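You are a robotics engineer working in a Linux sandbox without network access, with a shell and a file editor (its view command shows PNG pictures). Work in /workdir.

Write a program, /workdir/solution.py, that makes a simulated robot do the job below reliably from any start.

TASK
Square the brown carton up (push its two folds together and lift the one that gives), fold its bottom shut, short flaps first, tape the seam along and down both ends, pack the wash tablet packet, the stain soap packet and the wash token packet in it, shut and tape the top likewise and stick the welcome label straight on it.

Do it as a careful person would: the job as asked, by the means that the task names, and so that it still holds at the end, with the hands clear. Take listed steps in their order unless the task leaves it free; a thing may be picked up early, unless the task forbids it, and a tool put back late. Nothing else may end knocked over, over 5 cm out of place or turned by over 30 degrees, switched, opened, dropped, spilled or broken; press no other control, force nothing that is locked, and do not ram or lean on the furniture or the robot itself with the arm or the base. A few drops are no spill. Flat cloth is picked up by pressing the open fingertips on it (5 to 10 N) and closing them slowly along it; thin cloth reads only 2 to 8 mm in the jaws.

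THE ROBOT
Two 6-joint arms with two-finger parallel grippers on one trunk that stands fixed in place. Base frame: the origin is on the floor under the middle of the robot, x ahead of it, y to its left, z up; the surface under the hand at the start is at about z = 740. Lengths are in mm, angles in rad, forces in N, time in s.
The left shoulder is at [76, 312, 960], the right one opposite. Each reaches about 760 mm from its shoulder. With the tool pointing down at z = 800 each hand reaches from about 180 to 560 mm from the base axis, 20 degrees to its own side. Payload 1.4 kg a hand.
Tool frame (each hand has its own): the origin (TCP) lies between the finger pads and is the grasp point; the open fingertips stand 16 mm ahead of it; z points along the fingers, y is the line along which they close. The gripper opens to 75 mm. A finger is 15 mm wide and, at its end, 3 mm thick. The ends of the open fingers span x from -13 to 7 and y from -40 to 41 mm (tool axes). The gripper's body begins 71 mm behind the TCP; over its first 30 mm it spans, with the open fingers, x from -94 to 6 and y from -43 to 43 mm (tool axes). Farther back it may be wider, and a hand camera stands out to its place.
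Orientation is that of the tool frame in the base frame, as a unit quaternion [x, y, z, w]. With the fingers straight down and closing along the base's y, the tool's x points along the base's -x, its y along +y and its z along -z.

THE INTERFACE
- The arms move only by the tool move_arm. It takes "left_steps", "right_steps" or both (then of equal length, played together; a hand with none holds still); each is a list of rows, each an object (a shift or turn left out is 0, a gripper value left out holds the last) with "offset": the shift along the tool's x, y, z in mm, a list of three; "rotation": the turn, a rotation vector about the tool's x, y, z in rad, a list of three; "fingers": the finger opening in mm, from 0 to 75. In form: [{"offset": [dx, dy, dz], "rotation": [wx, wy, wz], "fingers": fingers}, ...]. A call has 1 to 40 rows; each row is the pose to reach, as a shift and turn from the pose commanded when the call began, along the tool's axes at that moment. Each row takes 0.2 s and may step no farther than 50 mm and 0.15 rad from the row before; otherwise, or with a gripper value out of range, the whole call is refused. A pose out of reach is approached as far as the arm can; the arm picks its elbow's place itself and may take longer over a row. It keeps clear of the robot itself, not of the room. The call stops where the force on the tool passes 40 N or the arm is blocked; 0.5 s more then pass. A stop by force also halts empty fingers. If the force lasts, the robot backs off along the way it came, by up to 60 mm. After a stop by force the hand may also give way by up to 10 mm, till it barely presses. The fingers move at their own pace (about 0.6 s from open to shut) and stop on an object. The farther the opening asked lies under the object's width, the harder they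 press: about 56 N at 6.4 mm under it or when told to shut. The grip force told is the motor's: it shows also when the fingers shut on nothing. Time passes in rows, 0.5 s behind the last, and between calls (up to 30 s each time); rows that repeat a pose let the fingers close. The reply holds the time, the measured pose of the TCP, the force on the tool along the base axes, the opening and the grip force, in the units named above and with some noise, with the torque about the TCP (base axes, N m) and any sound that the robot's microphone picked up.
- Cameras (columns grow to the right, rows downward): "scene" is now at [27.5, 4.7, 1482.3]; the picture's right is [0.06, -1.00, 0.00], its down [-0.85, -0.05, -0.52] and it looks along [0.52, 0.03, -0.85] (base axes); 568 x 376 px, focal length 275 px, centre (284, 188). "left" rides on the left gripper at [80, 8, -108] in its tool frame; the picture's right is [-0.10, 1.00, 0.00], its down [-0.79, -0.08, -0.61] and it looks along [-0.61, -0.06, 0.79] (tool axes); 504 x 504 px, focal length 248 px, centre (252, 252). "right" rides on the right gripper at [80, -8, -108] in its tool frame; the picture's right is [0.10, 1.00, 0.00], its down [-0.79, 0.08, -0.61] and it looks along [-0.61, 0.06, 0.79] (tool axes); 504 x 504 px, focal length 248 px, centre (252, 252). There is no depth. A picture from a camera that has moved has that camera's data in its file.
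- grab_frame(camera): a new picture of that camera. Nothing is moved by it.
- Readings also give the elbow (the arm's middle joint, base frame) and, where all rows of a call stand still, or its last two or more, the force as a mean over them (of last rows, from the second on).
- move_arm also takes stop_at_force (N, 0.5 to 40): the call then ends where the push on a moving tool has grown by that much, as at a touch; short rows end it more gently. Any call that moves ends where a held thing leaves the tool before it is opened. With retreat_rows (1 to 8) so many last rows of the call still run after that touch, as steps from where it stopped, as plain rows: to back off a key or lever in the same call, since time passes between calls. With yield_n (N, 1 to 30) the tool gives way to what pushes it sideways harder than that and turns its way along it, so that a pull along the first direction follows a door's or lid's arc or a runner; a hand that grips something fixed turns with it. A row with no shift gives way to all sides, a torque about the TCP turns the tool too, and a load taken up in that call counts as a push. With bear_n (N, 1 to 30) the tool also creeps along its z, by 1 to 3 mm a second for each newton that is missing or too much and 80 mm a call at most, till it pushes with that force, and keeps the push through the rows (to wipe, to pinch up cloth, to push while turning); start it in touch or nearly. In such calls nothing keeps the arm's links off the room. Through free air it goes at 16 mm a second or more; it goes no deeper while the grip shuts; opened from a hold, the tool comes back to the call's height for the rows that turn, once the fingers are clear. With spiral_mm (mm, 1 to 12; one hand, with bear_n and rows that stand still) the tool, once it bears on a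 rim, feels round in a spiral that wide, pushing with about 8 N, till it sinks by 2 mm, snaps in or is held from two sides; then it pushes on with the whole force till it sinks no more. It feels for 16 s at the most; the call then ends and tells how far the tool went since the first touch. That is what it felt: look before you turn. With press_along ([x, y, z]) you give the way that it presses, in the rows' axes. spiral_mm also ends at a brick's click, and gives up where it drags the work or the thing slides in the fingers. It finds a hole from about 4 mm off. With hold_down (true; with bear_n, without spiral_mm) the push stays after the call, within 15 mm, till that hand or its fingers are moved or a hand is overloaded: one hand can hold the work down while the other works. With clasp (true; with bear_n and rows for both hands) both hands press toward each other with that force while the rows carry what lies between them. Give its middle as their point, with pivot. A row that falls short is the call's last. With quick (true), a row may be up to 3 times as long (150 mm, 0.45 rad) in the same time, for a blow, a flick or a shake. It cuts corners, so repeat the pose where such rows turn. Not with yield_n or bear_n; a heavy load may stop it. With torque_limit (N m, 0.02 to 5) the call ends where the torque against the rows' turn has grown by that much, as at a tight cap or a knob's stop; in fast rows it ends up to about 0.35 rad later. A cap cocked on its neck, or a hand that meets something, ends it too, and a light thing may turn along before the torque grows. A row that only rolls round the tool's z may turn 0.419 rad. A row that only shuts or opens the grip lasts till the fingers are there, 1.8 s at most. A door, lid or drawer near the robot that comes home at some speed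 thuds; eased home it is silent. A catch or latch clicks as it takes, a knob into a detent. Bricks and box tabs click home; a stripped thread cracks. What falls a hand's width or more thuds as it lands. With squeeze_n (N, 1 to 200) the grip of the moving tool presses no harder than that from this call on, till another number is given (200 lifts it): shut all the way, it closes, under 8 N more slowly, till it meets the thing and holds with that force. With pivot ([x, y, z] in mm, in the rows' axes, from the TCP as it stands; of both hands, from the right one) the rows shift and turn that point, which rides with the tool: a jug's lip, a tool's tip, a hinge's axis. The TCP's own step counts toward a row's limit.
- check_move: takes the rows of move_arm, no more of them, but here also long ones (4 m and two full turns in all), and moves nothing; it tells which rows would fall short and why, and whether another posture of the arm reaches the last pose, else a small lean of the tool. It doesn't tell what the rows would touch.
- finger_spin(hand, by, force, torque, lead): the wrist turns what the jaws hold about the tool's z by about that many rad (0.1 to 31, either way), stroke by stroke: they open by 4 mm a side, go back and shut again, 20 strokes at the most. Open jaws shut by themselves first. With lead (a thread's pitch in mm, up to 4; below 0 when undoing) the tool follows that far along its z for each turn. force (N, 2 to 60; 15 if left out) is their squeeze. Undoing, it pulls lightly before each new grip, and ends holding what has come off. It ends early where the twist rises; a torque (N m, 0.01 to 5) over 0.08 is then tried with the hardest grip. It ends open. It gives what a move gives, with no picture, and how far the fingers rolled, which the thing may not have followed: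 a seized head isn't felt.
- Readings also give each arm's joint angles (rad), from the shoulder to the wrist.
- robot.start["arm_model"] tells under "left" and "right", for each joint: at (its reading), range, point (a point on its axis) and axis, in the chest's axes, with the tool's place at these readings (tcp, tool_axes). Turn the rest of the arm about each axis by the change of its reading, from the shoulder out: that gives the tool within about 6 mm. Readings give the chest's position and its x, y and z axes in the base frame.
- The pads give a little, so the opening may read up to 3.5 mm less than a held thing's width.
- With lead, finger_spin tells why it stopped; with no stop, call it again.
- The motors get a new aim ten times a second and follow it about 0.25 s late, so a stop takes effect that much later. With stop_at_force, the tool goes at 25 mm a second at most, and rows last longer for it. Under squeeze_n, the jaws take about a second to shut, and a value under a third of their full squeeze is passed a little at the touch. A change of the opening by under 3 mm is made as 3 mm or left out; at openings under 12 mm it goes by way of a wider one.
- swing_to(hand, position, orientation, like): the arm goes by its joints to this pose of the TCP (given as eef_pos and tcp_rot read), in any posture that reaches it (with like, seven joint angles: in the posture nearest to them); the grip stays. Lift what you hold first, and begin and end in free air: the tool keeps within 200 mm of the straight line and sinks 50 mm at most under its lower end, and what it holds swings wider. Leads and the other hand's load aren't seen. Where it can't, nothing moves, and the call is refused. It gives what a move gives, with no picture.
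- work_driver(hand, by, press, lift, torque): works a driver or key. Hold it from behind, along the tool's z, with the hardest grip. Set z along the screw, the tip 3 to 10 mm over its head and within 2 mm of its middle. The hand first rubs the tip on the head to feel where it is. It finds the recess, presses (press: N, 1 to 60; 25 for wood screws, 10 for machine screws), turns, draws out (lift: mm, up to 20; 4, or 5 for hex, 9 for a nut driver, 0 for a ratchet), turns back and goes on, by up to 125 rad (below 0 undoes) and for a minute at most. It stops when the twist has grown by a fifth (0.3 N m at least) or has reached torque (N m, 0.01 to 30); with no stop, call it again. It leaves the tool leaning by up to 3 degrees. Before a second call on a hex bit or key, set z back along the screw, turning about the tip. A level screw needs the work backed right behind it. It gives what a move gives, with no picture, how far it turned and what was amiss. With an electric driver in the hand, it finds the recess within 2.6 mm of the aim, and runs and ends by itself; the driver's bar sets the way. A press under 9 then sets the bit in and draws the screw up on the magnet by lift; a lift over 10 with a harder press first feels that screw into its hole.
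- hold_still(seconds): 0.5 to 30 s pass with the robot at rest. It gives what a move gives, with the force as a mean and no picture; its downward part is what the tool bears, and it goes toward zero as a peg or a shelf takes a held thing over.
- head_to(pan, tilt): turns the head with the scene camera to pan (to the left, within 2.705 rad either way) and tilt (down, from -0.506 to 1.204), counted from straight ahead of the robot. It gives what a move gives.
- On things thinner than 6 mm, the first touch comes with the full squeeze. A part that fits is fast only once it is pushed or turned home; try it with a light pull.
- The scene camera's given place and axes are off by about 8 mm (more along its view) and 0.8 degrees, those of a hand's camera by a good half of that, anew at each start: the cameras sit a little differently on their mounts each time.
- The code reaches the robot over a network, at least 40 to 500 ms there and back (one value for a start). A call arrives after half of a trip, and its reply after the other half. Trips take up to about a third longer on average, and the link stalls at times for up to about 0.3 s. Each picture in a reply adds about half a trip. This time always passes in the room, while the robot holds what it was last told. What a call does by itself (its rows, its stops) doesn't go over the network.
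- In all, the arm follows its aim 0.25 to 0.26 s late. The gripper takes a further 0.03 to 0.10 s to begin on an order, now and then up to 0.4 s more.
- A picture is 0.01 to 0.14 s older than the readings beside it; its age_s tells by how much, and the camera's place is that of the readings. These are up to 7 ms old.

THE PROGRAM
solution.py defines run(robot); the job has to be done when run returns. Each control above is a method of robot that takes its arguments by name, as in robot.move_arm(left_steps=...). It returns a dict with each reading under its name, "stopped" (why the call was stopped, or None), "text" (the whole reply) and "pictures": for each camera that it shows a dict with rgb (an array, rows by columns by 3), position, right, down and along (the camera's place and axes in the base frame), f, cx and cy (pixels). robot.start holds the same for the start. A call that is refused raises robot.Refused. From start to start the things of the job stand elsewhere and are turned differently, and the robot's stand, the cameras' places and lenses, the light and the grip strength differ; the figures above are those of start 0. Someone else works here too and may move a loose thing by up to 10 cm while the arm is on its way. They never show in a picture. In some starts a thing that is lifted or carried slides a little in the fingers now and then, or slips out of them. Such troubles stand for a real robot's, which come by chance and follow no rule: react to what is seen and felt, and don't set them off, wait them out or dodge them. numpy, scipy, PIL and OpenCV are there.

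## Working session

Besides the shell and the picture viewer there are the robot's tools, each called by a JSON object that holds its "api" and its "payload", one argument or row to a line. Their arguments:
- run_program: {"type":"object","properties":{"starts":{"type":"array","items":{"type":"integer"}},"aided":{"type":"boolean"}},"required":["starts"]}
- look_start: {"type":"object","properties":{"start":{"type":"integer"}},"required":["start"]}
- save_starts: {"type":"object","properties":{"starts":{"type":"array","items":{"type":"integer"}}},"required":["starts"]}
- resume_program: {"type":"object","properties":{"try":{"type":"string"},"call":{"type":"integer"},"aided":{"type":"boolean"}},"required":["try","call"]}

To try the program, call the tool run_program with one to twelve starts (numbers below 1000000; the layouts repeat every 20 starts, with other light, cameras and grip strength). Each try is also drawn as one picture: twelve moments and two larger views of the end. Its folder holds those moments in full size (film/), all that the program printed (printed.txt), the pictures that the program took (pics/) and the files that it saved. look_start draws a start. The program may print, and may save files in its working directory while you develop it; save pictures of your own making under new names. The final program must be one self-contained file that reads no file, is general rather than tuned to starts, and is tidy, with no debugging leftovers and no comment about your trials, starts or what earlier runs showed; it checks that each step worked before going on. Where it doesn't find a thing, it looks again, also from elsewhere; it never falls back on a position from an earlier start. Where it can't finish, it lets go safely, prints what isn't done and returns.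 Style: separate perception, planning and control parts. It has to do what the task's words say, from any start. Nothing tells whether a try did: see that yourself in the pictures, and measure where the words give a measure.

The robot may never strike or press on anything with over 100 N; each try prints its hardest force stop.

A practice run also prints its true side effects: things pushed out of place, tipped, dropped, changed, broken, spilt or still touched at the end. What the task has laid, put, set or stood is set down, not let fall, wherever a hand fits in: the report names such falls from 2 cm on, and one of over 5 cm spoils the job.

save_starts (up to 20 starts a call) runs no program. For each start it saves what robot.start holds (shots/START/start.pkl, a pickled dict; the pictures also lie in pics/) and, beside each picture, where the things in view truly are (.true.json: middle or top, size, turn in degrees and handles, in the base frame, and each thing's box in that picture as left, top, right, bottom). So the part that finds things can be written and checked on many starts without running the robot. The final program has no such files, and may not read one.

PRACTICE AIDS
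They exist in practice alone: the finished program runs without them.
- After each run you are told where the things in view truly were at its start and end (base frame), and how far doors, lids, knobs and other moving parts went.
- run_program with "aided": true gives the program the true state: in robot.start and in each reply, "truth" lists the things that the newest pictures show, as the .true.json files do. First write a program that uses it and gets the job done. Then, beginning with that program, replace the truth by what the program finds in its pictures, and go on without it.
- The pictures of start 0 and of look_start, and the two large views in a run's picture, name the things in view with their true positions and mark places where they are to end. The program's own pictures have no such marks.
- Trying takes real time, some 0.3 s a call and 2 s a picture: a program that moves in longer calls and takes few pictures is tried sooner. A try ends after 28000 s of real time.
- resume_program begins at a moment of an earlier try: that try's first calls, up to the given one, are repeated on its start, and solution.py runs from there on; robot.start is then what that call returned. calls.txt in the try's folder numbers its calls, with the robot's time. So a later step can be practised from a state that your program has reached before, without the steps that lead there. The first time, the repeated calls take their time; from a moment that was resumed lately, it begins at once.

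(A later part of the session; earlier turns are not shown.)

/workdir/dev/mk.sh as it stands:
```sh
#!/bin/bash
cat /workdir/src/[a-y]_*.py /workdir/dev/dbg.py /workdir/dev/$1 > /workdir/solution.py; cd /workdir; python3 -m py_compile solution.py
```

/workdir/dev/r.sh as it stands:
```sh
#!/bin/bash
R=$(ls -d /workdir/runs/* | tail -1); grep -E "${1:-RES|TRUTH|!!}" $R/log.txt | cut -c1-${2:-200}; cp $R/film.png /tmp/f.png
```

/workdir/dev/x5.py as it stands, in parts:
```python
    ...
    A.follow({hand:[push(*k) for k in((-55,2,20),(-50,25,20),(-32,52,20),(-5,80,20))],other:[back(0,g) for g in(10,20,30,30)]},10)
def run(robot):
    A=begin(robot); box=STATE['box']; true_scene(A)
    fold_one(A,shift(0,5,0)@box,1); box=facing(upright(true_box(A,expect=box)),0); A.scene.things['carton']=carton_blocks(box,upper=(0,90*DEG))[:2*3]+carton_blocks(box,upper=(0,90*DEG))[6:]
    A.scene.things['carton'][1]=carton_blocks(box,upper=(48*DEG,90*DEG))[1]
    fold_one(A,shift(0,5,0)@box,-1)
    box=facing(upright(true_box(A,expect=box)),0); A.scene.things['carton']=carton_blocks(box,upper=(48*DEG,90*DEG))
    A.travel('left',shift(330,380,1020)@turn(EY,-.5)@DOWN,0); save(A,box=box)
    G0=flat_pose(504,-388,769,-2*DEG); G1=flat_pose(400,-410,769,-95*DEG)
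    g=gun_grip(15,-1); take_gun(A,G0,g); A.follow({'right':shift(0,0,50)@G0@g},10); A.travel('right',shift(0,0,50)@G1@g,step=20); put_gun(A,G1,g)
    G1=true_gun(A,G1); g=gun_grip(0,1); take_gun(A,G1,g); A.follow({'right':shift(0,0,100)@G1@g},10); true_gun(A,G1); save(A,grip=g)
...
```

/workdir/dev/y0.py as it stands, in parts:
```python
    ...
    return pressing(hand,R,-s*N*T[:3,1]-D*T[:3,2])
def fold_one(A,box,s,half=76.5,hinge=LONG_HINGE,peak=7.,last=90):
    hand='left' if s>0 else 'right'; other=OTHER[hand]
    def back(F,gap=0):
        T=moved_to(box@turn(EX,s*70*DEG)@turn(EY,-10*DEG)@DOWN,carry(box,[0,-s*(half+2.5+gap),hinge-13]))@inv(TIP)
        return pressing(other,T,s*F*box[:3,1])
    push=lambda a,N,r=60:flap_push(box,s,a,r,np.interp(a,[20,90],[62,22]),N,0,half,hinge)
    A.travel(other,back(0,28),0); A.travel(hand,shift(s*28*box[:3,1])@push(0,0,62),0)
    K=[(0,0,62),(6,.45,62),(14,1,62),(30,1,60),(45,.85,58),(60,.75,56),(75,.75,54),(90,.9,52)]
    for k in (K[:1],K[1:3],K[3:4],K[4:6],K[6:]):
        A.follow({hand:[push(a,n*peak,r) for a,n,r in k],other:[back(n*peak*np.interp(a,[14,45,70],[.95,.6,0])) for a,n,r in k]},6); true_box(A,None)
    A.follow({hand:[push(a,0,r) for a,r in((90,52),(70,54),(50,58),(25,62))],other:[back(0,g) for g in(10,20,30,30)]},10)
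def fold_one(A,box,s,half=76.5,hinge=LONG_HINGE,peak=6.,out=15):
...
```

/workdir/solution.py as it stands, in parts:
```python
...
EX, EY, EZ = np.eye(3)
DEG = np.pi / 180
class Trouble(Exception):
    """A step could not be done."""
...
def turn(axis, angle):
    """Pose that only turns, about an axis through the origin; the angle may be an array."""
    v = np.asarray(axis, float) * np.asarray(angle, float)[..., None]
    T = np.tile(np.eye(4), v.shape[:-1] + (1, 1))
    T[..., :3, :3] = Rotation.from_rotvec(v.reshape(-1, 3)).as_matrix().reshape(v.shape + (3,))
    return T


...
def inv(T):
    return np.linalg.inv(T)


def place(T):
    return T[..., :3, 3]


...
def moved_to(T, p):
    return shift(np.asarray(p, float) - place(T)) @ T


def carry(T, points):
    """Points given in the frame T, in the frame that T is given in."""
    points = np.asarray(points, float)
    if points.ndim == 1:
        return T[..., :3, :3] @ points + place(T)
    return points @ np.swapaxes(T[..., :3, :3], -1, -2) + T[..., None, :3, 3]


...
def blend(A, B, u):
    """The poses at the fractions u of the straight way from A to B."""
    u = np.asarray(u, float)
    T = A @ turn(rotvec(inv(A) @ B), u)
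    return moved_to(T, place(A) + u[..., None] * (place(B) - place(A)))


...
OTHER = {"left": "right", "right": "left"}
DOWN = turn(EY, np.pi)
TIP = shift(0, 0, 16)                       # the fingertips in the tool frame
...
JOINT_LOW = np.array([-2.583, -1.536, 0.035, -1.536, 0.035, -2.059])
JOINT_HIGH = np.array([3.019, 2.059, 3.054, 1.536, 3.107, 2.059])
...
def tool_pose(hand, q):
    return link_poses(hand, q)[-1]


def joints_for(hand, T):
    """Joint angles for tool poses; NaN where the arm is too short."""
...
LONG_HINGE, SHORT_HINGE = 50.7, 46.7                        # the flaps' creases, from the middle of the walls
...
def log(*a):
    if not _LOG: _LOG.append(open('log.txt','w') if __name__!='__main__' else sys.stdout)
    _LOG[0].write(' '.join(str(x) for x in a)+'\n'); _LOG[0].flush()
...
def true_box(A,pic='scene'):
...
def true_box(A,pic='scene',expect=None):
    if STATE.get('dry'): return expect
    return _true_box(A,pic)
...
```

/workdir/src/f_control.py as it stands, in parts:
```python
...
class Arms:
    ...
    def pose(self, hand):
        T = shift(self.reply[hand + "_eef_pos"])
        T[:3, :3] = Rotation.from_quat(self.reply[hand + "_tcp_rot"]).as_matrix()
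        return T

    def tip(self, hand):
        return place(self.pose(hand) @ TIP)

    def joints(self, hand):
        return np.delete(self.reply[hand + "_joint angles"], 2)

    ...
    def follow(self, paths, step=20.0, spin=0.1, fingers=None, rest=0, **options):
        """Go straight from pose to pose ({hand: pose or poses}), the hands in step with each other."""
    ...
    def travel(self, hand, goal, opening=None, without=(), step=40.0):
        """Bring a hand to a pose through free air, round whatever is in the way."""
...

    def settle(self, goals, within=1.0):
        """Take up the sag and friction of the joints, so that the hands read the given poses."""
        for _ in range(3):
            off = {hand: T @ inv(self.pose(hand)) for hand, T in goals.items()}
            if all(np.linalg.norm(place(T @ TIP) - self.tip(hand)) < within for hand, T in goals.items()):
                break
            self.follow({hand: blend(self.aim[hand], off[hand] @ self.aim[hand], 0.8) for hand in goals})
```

```bash
cd /workdir/dev; python3 - <<'E'
s=open('../src/f_control.py').read()
a=s.index("    def settle(self")
s=s[:a]+'''    def corrected(self, hand, goal, gain=1.0):
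        """The command that should bring a hand to a pose under the load that it bears now."""
        q = joints_for(hand, self.aim[hand]) + gain * (joints_for(hand, goal) - self.joints(hand))
        if np.isnan(q).any():
            raise Trouble("the work is out of the %s hand's reach" % hand)
        return tool_pose(hand, np.clip(q, JOINT_LOW + 0.01, JOINT_HIGH - 0.01))

    def lag(self, hand):
        return np.linalg.norm(place(self.aim[hand] @ TIP) - self.tip(hand))

    def settle(self, goals, within=1.5):
        """Take up the sag and friction of the joints, so that the hands read the given poses."""
        for _ in range(3):
            if all(np.linalg.norm(place(T @ TIP) - self.tip(hand)) < within for hand, T in goals.items()):
                break
            self.follow({hand: self.corrected(hand, T) for hand, T in goals.items()})

    def trace(self, paths, hold=None, stride=12.0, limit=75.0, point=place(TIP), watch=None):
        """Make the hands keep to their paths against a load, each step starting from where they have truly got.

        Hands in `hold` are kept at a pose meanwhile. Returns the way that is left when the load stops them.
        """
        dense = {hand: np.concatenate([blend(a, b, np.linspace(0, 1, 20)) for a, b in zip(path, path[1:])])
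                 for hand, path in paths.items()}
        spots = {hand: carry(path, point) for hand, path in dense.items()}
        way = np.r_[0, np.cumsum(np.max([np.linalg.norm(np.diff(p, axis=0), axis=1) for p in spots.values()], 0))]
        done = 0.0
        for _ in range(int(way[-1] / stride) * 2 + 8):
            window = np.flatnonzero((way >= done - stride) & (way <= done + 3 * stride))
            done = min(way[window[np.linalg.norm(p[window] - carry(self.pose(hand), point), axis=1).argmin()]]
                       for hand, p in spots.items())
            if done > way[-1] - 3 or max(self.lag(hand) for hand in paths) > limit:
                break
            ahead = np.searchsorted(way, min(done + stride, way[-1]) - 1e-6)
            goals = {hand: path[ahead] for hand, path in dense.items()} | (hold or {})
            self.follow({hand: self.corrected(hand, T) for hand, T in goals.items()}, step=7)
            if watch:
                watch()
        return way[-1] - done


'''
open('../src/f_control.py','w').write(s)
s=open('y0.py').read()
a=s.rindex("def fold_one"); a0=s.index("def fold_one")
s=s[:a0]+'''def fold_one(A,box,s,half=76.5,hinge=LONG_HINGE,out=15):
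    hand='left' if s>0 else 'right'; other=OTHER[hand]
    back=lambda gap:moved_to(box@turn(EX,s*50*DEG)@turn(EY,-10*DEG)@DOWN,carry(box,[0,-s*(half+3+gap),hinge-12]))@inv(TIP)
    push=lambda y,z,lean:moved_to(box@turn(EY,-out*DEG)@turn(EX,-s*lean*DEG)@DOWN@turn(EZ,s*np.pi/2),carry(box,[0,s*(half+y),hinge+z]))@inv(TIP)
    A.travel(other,back(28),0); A.travel(hand,push(65,55,5),0); A.follow({hand:push(40,52,5),other:back(3)},10)
    K=[(40,52,5),(-8,52,5),(-27,48,8),(-42,37,14),(-51,20,18),(-53,0,20)]
    log('left',A.trace({hand:[push(*k) for k in K]},{other:back(0)},watch=lambda:true_box(A,None)))
    A.follow({other:back(30),hand:push(-53,4,20)},8)
    A.follow({hand:[push(*k) for k in((-50,25,20),(-32,55,20),(-5,85,20))]},10)
'''
open('y0.py','w').write(s)
s=open('x5.py').read(); s=s[s.index('def run(robot)'):]
open('x5.py','w').write(open('y0.py').read()+s)
E
./mk.sh x5.py; cd /tmp; python3 /workdir/solution.py 2>&1 | grep -E "!!|Error|Trouble| m-| m0.[01]"; python3 /workdir/solution.py 2>&1 | tail -1
```

```text
   #150 t79 r [ 389 -355  850] lag [2 4 3] F [0 0 0] w 0.0 m0.53 
```

{"api": "resume_program", "payload": {
  "try": "034_start8",
  "call": 102,
  "aided": true
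}}

```text
start 8: the program ran to its end; ended at 288 s after 71 calls; force stops 0; side effects: wc gun is still touched; picture: runs/040_start8/film.png
truly, at the start (base frame, mm): brown carton middle [476.0, 97.0, 742.0], turned -90.0 degrees; wash tablet packet middle [575.0, 414.0, 758.0], turned -31.0 degrees; brown carton inside top [431.0, 97.0, 818.0], turned -90.0 degrees; stain soap packet middle [348.0, 355.0, 755.0], turned 94.0 degrees; wash token packet middle [683.0, 122.0, 755.0], turned -36.0 degrees; welcome label middle [590.0, -235.0, 815.0], turned -90.0 degrees; brown carton back bottom flap middle [387.0, -53.0, 751.0], turned to 0.0 degrees (shut 90.0, open 0.0); brown carton left bottom flap middle [391.0, 132.0, 748.0], turned to 0.0 degrees (shut 90.0, open 0.0); brown carton left wall middle [476.0, 132.0, 748.0], turned to 2.0 degrees (shut 90.0, open 0.0); brown carton front bottom flap middle [387.0, 97.0, 742.0], turned to 0.0 degrees (shut 90.0, open 0.0); brown carton back wall middle [476.0, -53.0, 751.0], turned to 178.0 degrees (shut 90.0, open 0.0); brown carton left top flap middle [561.0, 132.0, 748.0], turned to 0.0 degrees (shut 90.0, open 0.0); brown carton front top flap middle [565.0, 97.0, 742.0], turned to 0.0 degrees (shut 90.0, open 0.0); brown carton back top flap middle [564.0, -53.0, 751.0], turned to 0.0 degrees (shut 90.0, open 0.0)
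truly, at the end (base frame, mm): brown carton middle [400.0, 94.0, 866.0], turned 179.0 degrees; wash tablet packet middle [575.0, 414.0, 758.0], turned -31.0 degrees; brown carton inside top [399.0, 17.0, 911.0], turned 179.0 degrees; stain soap packet middle [334.0, 328.0, 755.0], turned 95.0 degrees; wash token packet middle [683.0, 122.0, 755.0], turned -36.0 degrees; welcome label middle [590.0, -235.0, 815.0], turned -90.0 degrees; red tape gun middle [391.0, -404.0, 857.0], turned -95.0 degrees; label feeder middle [616.0, -235.0, 777.0], turned -90.0 degrees; brown carton back wall middle [391.0, -60.0, 866.0], turned to 92.6 degrees (shut 90.0, open 0.0); brown carton back top flap middle [391.0, -59.0, 778.0], turned to 1.3 degrees (shut 90.0, open 0.0); brown carton front bottom flap middle [399.0, 63.0, 940.0], turned to 52.8 degrees (shut 90.0, open 0.0); brown carton back bottom flap middle [391.0, -31.0, 942.0], turned to 49.0 degrees (shut 90.0, open 0.0); brown carton right bottom flap middle [322.0, 16.0, 913.0], turned to 90.9 degrees (shut 90.0, open 0.0); brown carton front top flap middle [400.0, 93.0, 778.0], turned to 0.9 degrees (shut 90.0, open 0.0); brown carton right wall middle [284.0, 18.0, 866.0], turned to 87.4 degrees (shut 90.0, open 0.0); brown carton left bottom flap middle [469.0, 17.0, 911.0], turned to 93.3 degrees (shut 90.0, open 0.0)
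truly, parts that move: brown carton back bottom flap turns from 90 (shut) to 0 (open) degrees: 0 at the start, 0 to 90.3 on the way, 49 at the end; brown carton left bottom flap turns from 90 (shut) to 0 (open) degrees: 0 at the start, 0 to 93.3 on the way, 93.3 at the end; brown carton left wall turns from 90 (shut) to 0 (open) degrees: 2 at the start, 2 to 87.6 on the way, 87.4 at the end; brown carton front bottom flap turns from 90 (shut) to 0 (open) degrees: 0 at the start, 0 to 90.4 on the way, 52.8 at the end; brown carton back wall turns from 90 (shut) to 0 (open) degrees: 178 at the start, 92.4 to 178 on the way, 92.6 at the end; brown carton left top flap turns from 90 (shut) to 0 (open) degrees: 0 at the start, 0 to 0 on the way, 0 at the end; brown carton front top flap turns from 90 (shut) to 0 (open) degrees: 0 at the start, 0 to 5.7 on the way, 0.9 at the end; brown carton back top flap turns from 90 (shut) to 0 (open) degrees: 0 at the start, -1.7 to 2.4 on the way, 1.3 at the end
```

```bash
cd /workdir/dev; ./r.sh "." 130 | awk '/#1(0[7-9]|1[0-9]) .* l / || /BOX|SAVED|GUN|stop|^left/' | sed 's/LB=93 RB=91//; s/w 0.0//'
```

```text
BOX [395.    7.9 866.4] yaw -179.9 Z [   0.    0. -100.] W 87  
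   #107 t184 l [395 104 970] lag [1 4 2] F [-1  2  0]  m0.42 
BOX [395.3   7.7 866.4] yaw -180.0 Z [  -0.   -0. -100.] W 87 FB=2  
   #108 t185 l [395  98 971] lag [ 1 10  3] F [-2  3  1]  m0.42 
BOX [395.    7.3 866.6] yaw -180.0 Z [   0.    0. -100.] W 87 FB=5  
   #109 t186 l [395  90 971] lag [ 1 16  5] F [3 2 2]  m0.40 
BOX [395.5   6.5 867. ] yaw 179.9 Z [   0.    1. -100.] W 87 FB=9  
   #110 t188 l [395  84 970] lag [ 1 23  6] F [-2  5  0]  m0.40 
BOX [395.5   6.  867.2] yaw 179.9 Z [   0.    1. -100.] W 87 FB=13  
   #111 t189 l [395  78 970] lag [ 1 28  8] F [-2  7  1]  m0.41 
BOX [395.7   5.5 867.8] yaw 179.9 Z [   0.    2. -100.] W 87 FB=16  
   #112 t190 l [395  65 968] lag [ 2 27  8] F [0 6 2]  m0.44 
BOX [395.6   4.6 868.6] yaw 179.9 Z [  -0.    3. -100.] W 87 FB=24  
   #113 t191 l [395  51 960] lag [ 3 25  5] F [-1  5  1]  m0.47 
BOX [395.5   5.2 868.6] yaw 179.9 Z [  -0.    3. -100.] W 88 FB=34  
   #114 t192 l [397  52 955] lag [ 5 35  7] F [-1  6  4]  m0.51 
BOX [395.6   5.5 866.4] yaw 179.9 Z [  -0.    0. -100.] W 87 BT=2 FB=36  
   #115 t193 l [399  49 952] lag [ 9 42  9] F [-1  6  5]  m0.52 
BOX [395.5   5.5 866.5] yaw 179.9 Z [  -0.    0. -100.] W 87 BT=2 FB=42  
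   #116 t194 l [398  43 947] lag [13 45  8] F [-2 10  3]  m0.53 
BOX [395.5   5.9 866.4] yaw 180.0 Z [  -0.   -0. -100.] W 87 BT=2 FB=54 FT=1  
   #117 t196 l [397  30 937] lag [16 40  6] F [1 6 5]  m0.55 
BOX [395.5   5.9 866.4] yaw 180.0 Z [  -0.    0. -100.] W 87 BT=2 FB=75 FT=1  
   #118 t197 l [397  21 931] lag [18 27 14] F [0 4 6]  m0.58 
BOX [395.5   6.1 866.4] yaw 180.0 Z [   0.   -0. -100.] W 87 BT=2 FB=86 FT=1  
   #119 t198 l [396  16 928] lag [18 11 25] F [0 4 9]  m0.59 
BOX [395.5   8.5 866.4] yaw 179.8 Z [   0.    0. -100.] W 87 BT=1 FB=90 FT=3  
BOX [395.5   8.6 866.4] yaw 179.8 Z [   0.   -0. -100.] W 87 FB=90 FT=3  
BOX [395.5  10.6 866.4] yaw 179.8 Z [  -0.   -0. -100.] W 87 FB=90 FT=4  
BOX [395.5  11.4 866.4] yaw 179.9 Z [  -0.   -0. -100.] W 87 FB=90 FT=5  
BOX [395.5  11.6 866.3] yaw 179.8 Z [   0.   -0. -100.] W 87 BT=-1 FB=90 FT=5  
BOX [395.5  12.4 866.3] yaw 179.9 Z [   0.   -0. -100.] W 87 BT=-2 FB=90 FT=6  
left 6.345308709696596
BOX [395.8  10.6 866.4] yaw 179.8 Z [   0.   -0. -100.] W 87 FB=53  
BOX [396.   12.  866.4] yaw -179.9 Z [  -0.    0. -100.] W 87 FB=53 FT=2  
BOX [396.7  16.6 866.4] yaw 179.8 Z [   0.    0. -100.] W 87 BB=3 FB=53 FT=2  
BOX [396.5  17.4 866.6] yaw 179.7 Z [  -0.   -0. -100.] W 87 BB=7 FB=53 FT=2  
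BOX [396.8  17.5 866.5] yaw 179.8 Z [   0.   -0. -100.] W 88 BB=12 FB=53 FT=2  
BOX [396.5  19.4 866.9] yaw 179.7 Z [  -0.   -1. -100.] W 87 BB=15 FB=53 FT=3  
BOX [396.5  19.6 867.6] yaw 179.7 Z [  -0.   -1. -100.] W 87 BB=21 FB=53 FT=2  
BOX [396.5  19.6 868.2] yaw 179.7 Z [  -0.   -2. -100.] W 87 BB=30 FB=53 FT=1  
BOX [396.5  19.6 867.9] yaw 179.7 Z [  -0.   -2. -100.] W 87 BB=32 FB=53 FT=2  
BOX [396.5  20.  867.6] yaw 179.7 Z [  -0.   -1. -100.] W 87 BB=40 FB=53 FT=3  
BOX [396.5  19.9 868.2] yaw 179.7 Z [   0.   -2. -100.] W 87 BB=54 FB=53 FT=2  
BOX [396.5  18.9 867.7] yaw 179.7 Z [   0.   -2. -100.] W 87 BB=67 FB=53 FT=2  
BOX [396.3  17.5 866.4] yaw 179.2 Z [   0.   -0. -100.] W 87 BB=78 FB=53 FT=1  
BOX [396.2  16.5 866.4] yaw 179.2 Z [  -0.   -0. -100.] W 87 BB=85 FB=53  
BOX [396.1  16.  866.5] yaw 179.1 Z [  -0.   -0. -100.] W 87 BB=89 BT=1 FB=53  
BOX [395.9  14.5 866.4] yaw 179.3 Z [  -0.   -0. -100.] W 87 BB=90 BT=2 FB=53  
left 2.114900214953238
BOX [395.4  16.9 866.4] yaw 179.1 Z [   0.    0. -100.] W 87 BB=49 FB=53  
SAVED at call 149 040_start8
GUN [399.0, -412.0, 769.0] -95.0 0
GUN [391.0, -404.0, 857.0] -95.0 3
SAVED at call 173 040_start8
```

```bash
cd /workdir; ls; ls src dev runs; cat src/a_geometry.py src/b_arm.py src/c_things.py
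```

```text
__pycache__
dev
pics
runs
shots
solution.py
src
start0
dev:
dbg.py
e1.py
e2.py
e3.py
e4.py
e5.py
e6.py
e7.py
e8.py
fitk.py
kin0.py
last.sh
lay.py
lib0.py
lib1.py
mk.sh
mont.py
q.py
r.sh
t.py
x1.py
x2.py
x3.py
x4.py
x5.py
y0.py

runs:
002_start1
003_start3
004_start3
005_start5
006_start2
007_start2
008_start2
009_start14
010_start14
011_start14
012_start15
013_start15
014_start15
015_start15
016_start15
017_start9
018_start3
019_start8
020_start8
021_start8
022_start8
023_start8
024_start8
025_start8
026_start8
027_start8
028_start8
029_start8
030_start8
031_start8
032_start8
033_start8
034_start8
035_start8
036_start8
037_start8
038_start8
039_start8
040_start8

src:
a_geometry.py
b_arm.py
c_things.py
e_planning.py
f_control.py
"""Make up a flat carton, pack three packets in it, tape it shut and label it.

The file has four parts: models (geometry, arms, things), perception, planning and control, and the job itself.
Lengths are in mm, forces in N; poses are 4 x 4 matrices in the base frame unless said otherwise.
"""
import itertools

import cv2
import numpy as np
from scipy import ndimage, optimize
from scipy.spatial.transform import Rotation

# ======================================================================================================================
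# Models: geometry
# ======================================================================================================================

EX, EY, EZ = np.eye(3)
DEG = np.pi / 180


class Trouble(Exception):
    """A step could not be done."""


def unit(v):
    v = np.asarray(v, float)
    return v / np.linalg.norm(v, axis=-1, keepdims=True)


def wrap(angle, period=2 * np.pi):
    return (angle + period / 2) % period - period / 2


def shift(x, y=None, z=None):
    """Pose that only shifts; takes one vector (or an array of them) or three numbers."""
    p = np.asarray(x, float) if y is None else np.stack(np.broadcast_arrays(x, y, z), -1)
    T = np.tile(np.eye(4), p.shape[:-1] + (1, 1))
    T[..., :3, 3] = p
    return T


def turn(axis, angle):
    """Pose that only turns, about an axis through the origin; the angle may be an array."""
    v = np.asarray(axis, float) * np.asarray(angle, float)[..., None]
    T = np.tile(np.eye(4), v.shape[:-1] + (1, 1))
    T[..., :3, :3] = Rotation.from_rotvec(v.reshape(-1, 3)).as_matrix().reshape(v.shape + (3,))
    return T


def frame(origin, z, x):
    """Pose with its z along z and its x as near to x as it can be."""
    z = unit(z)
    x = unit(x - z * np.sum(x * z, -1, keepdims=True))
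    origin, x, z = np.broadcast_arrays(np.asarray(origin, float), x, z)
    T = shift(origin)
    T[..., :3, :3] = np.stack([x, np.cross(z, x), z], -1)
    return T


def flat_pose(x, y, z, yaw):
    return shift(x, y, z) @ turn(EZ, yaw)


def inv(T):
    return np.linalg.inv(T)


def place(T):
    return T[..., :3, 3]


def yaw_of(T):
    return np.arctan2(T[..., 1, 0], T[..., 0, 0])


def moved_to(T, p):
    return shift(np.asarray(p, float) - place(T)) @ T


def carry(T, points):
    """Points given in the frame T, in the frame that T is given in."""
    points = np.asarray(points, float)
    if points.ndim == 1:
        return T[..., :3, :3] @ points + place(T)
    return points @ np.swapaxes(T[..., :3, :3], -1, -2) + T[..., None, :3, 3]


def rotvec(T):
    R = T[..., :3, :3]
    return Rotation.from_matrix(R.reshape(-1, 3, 3)).as_rotvec().reshape(R.shape[:-1])


def blend(A, B, u):
    """The poses at the fractions u of the straight way from A to B."""
    u = np.asarray(u, float)
    T = A @ turn(rotvec(inv(A) @ B), u)
    return moved_to(T, place(A) + u[..., None] * (place(B) - place(A)))


def gap_between(A, B):
    """Distance and angle between two poses."""
    return np.linalg.norm(place(A) - place(B), axis=-1), np.linalg.norm(rotvec(inv(A) @ B), axis=-1)


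class Block:
    """A box-shaped solid with its middle at a pose."""

    def __init__(self, pose, size, name=""):
        self.pose, self.half, self.name = pose, np.asarray(size, float) / 2, name

    def carried(self, T):
        return Block(T @ self.pose, 2 * self.half, self.name)

    def grown(self, by):
        return Block(self.pose, 2 * (self.half + by), self.name)

    def distance(self, points):
        d = np.abs((points - place(self.pose)) @ self.pose[:3, :3]) - self.half
        return np.linalg.norm(np.maximum(d, 0), axis=-1) + np.minimum(d.max(-1), 0)

    def corners(self):
        return carry(self.pose, np.array(list(itertools.product((-1, 1), repeat=3))) * self.half)

    def balls(self, spacing=25):
        """Rows of x, y, z, radius that sample the surface."""
        lines = [np.linspace(-h, h, int(2 * h / spacing) + 2) for h in self.half]
        p = np.stack(np.meshgrid(*lines), -1).reshape(-1, 3)
        p = p[(np.abs(p) > self.half - 1e-6).any(1)]
        return np.c_[carry(self.pose, p), np.zeros(len(p))]


def carry_balls(T, balls):
    p = carry(T, balls[:, :3])
    return np.concatenate([p, np.broadcast_to(balls[:, 3:], p.shape[:-1] + (1,))], -1)


# ======================================================================================================================
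# Models: the arms
# ======================================================================================================================

HANDS = ("left", "right")
SIDE = {"left": 1, "right": -1}
OTHER = {"left": "right", "right": "left"}
DOWN = turn(EY, np.pi)
TIP = shift(0, 0, 16)                       # the fingertips in the tool frame
WRIST = np.array([-44, 0, -166.3])          # where the last two axes meet, in the tool frame
CAMERA_AT = {"left": np.array([80, 8, -108.0]), "right": np.array([80, -8, -108.0])}
UPPER_ARM, FOREARM, FOREARM_BEND, WRIST_LINK = 264.0, np.hypot(245, 60), np.arctan2(60, 245), 74.0
JOINT_LOW = np.array([-2.583, -1.536, 0.035, -1.536, 0.035, -2.059])
JOINT_HIGH = np.array([3.019, 2.059, 3.054, 1.536, 3.107, 2.059])
JOINT_STIFFNESS = np.array([80, 80, 80, 10, 10, 10]) * 1000.0      # N mm / rad


def arm_base(hand):
    return np.array([60, 300 * SIDE[hand], 960.0])


def link_poses(hand, q):
    """Frames at the six joints and at the TCP."""
    s, q = SIDE[hand], np.moveaxis(np.asarray(q, float), -1, 0)
    steps = [shift(arm_base(hand)) @ turn(EZ, -s * q[0]), shift(20, 0, 0) @ turn(EY, q[1]),
             shift(0, 0, UPPER_ARM) @ turn(EY, q[2] - np.pi / 2), shift(245, 0, 60) @ turn(EY, q[3] - np.pi / 2),
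             shift(0, 0, -WRIST_LINK) @ turn(EX, s * (q[4] - np.pi / 2)), turn(EZ, s * q[5]), DOWN @ shift(-WRIST)]
    return list(itertools.accumulate(steps, np.matmul))


def tool_pose(hand, q):
    return link_poses(hand, q)[-1]


def joints_for(hand, T):
    """Joint angles for tool poses; NaN where the arm is too short."""
    w = carry(T, WRIST) - arm_base(hand)
    azimuth = np.arctan2(w[..., 1], w[..., 0])
    R = turn(EZ, -azimuth) @ T @ DOWN
    sway = np.arcsin(np.clip(-R[..., 1, 2], -1, 1))
    pitch, roll = np.arctan2(R[..., 0, 2], R[..., 2, 2]), np.arctan2(R[..., 1, 0], R[..., 1, 1])
    out = np.hypot(w[..., 0], w[..., 1]) - 20 + WRIST_LINK * np.sin(pitch)
    up = w[..., 2] + WRIST_LINK * np.cos(pitch)
    c = (out ** 2 + up ** 2 - UPPER_ARM ** 2 - FOREARM ** 2) / (2 * UPPER_ARM * FOREARM)
    bend = np.arccos(np.where(np.abs(c) <= 1, c, np.nan))
    shoulder = np.arctan2(out, up) - np.arctan2(FOREARM * np.sin(bend), UPPER_ARM + FOREARM * np.cos(bend))
    elbow, s = bend + FOREARM_BEND, SIDE[hand]
    return np.stack([-s * azimuth, shoulder, elbow, wrap(pitch + np.pi - shoulder - elbow),
                     s * sway + np.pi / 2, s * roll], -1)


def joint_margin(q):
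    """How far (rad) a posture is from the joints' stops and from the stretched elbow; negative if beyond."""
    m = np.minimum((q - JOINT_LOW).min(-1), (JOINT_HIGH - q).min(-1))
    return np.nan_to_num(np.minimum(m, (q[..., 2] - FOREARM_BEND - 0.25) / 2), nan=-3)


def reach_margin(hand, T):
    return joint_margin(joints_for(hand, T))


def joint_axes(hand, q):
    """For each joint, its axis and a point on it."""
    s, links = SIDE[hand], link_poses(hand, q)
    axes = [-s * EZ, EY, EY, EY, s * EX, s * EZ]
    return (np.stack([L[..., :3, :3] @ a for L, a in zip(links, axes)], -2),
            np.stack([place(L) for L in links[:6]], -2))


def pressing(hand, T, force, at=place(TIP)):
    """The command under which the soft arm rests at T while its tool point `at` exerts the force."""
    q = joints_for(hand, T)
    if np.isnan(q).any():
        raise Trouble("the work is out of the %s hand's reach" % hand)
    axes, points = joint_axes(hand, q)
    torque = np.sum(axes * np.cross(carry(T, at)[..., None, :] - points, np.asarray(force, float)[..., None, :]), -1)
    return tool_pose(hand, q + torque / JOINT_STIFFNESS)


def finger_balls(opening):
    """Points on the two wedge-shaped fingers, in the tool frame."""
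    level, back, thick = [-45, -42, -32, -27, -20, -5, 16], [-98, -98, -68, -58, -45, -28, -7], [36, 34, 28, 25, 20, 10, 3]
    rows = []
    for z in (16, 8, 0, -8, -17, -26, -34, -42):
        x0, t = np.interp(z, level, back), np.interp(z, level, thick)
        for x in np.linspace(x0, 7, int((7 - x0) / 20) + 2):
            rows += [(x, s * (opening / 2 + y), z, 0) for s in (-1, 1) for y in ((0, t) if opening > 8 else (t,))]
    return np.array(rows)


def hand_balls(hand, opening=0):
    """The whole hand (fingers, rack, motor, camera) as rows of x, y, z, radius in the tool frame."""
    half = 31 + 0.375 * opening
    rack = [(x, y, -58, 16) for x in np.linspace(-82, -9, 4) for y in np.linspace(-half, half, 5)]
    body = [(x, y, -86, 16) for x in (-78, -44, -10) for y in (-26, 0, 26)]
    motor = [(-44, 0, z, 31) for z in np.linspace(-100, -170, 4)]
    camera = [(x, 8 * SIDE[hand], z, r) for x, z, r in ((84, -120, 22), (56, -112, 14), (32, -104, 14), (10, -100, 14))]
    return np.r_[finger_balls(opening), rack + body + motor + camera]


def arm_balls(hand, q, tool_balls):
    """Hand, wrist and forearm in a posture, as balls in the base frame."""
    links = link_poses(hand, q)
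    forearm = np.array([(x, 0, 60 * min(1, x / 70), 36) for x in (0, 60, 120, 180, 245)])
    wrist = np.array([(0, 0, 0, 42), (35, 0, -40, 34), (50, 0, -74, 33), (78, 0, -74, 33)], float)
    return np.concatenate([carry_balls(links[6], tool_balls), carry_balls(links[3], wrist),
                           carry_balls(links[2], forearm)], -2)


# ======================================================================================================================
# Models: the things of the job
# ======================================================================================================================

TABLE = 740.0
LONG, SHORT, BOARD, FLAP = 220.0, 150.0, 3.0, 75.0          # the carton's walls and flaps
LONG_HINGE, SHORT_HINGE = 50.7, 46.7                        # the flaps' creases, from the middle of the walls
ON_FLAPS, ON_BOTTOM = LONG_HINGE + FLAP + 0.7, LONG_HINGE + 2.0     # height of the middle of a standing carton


def carton_blocks(pose, corner=np.pi / 2, upper=(0, 0), lower=(0, 0)):
    """Walls and flaps of the carton, whose frame has x along the seam and z along the tube.

    `corner` is the angle between its walls; `upper` and `lower` tell how far the (long, short) flaps are folded in.
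    """
    c, s = SHORT / 2 * np.cos(corner), SHORT / 2 * np.sin(corner)
    folds = np.array([[-LONG / 2 - c, s, 0], [LONG / 2 - c, s, 0], [LONG / 2 + c, -s, 0], [-LONG / 2 + c, -s, 0]])
    blocks = []
    for i in range(4):
        a, b = folds[i], folds[(i + 1) % 4]
        length, hinge = np.linalg.norm(b - a), (LONG_HINGE, SHORT_HINGE)[i % 2]
        wall = pose @ frame((a + b) / 2, EZ, b - a) @ shift(0, BOARD / 2, 0)
        blocks.append(Block(wall, (length, BOARD, 2 * hinge), "carton wall %d" % i))
        for up, angles, end in ((1, upper, "upper"), (-1, lower, "lower")):
            flap = wall @ shift(0, 0, up * hinge) @ turn(EX, up * angles[i % 2]) @ shift(0, 0, up * (FLAP / 2 + 0.7))
            blocks.append(Block(flap, (length - 6, BOARD, FLAP), "carton %s %s flap" % (end, ("long", "short")[i % 2])))
    return blocks


# The tape gun's frame lies at the middle of its outline: x toward the head, y toward the side of the roll.
ROLLER, ROLLER_RADIUS = np.array([135, -48, 0.0]), 14.0
GUN_BLOCKS = [Block(shift(-93, -18, 0), (120, 22, 30), "gun handle"), Block(shift(25, 10, 0), (100, 100, 56), "gun roll"),
              Block(shift(112, -20, 0), (80, 76, 58), "gun head")]
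GUN_BALLS = np.array([(x, -18, 0, 17) for x in (-140, -110, -80)]
                     + [(25 + 28 * np.cos(a), 10 + 28 * np.sin(a), 0, 30) for a in np.arange(8) * np.pi / 4]
                     + [(x, y, z, 14) for x, y in ((135, -48), (138, -15), (100, -30), (100, 0)) for z in (-15, 15)])
```

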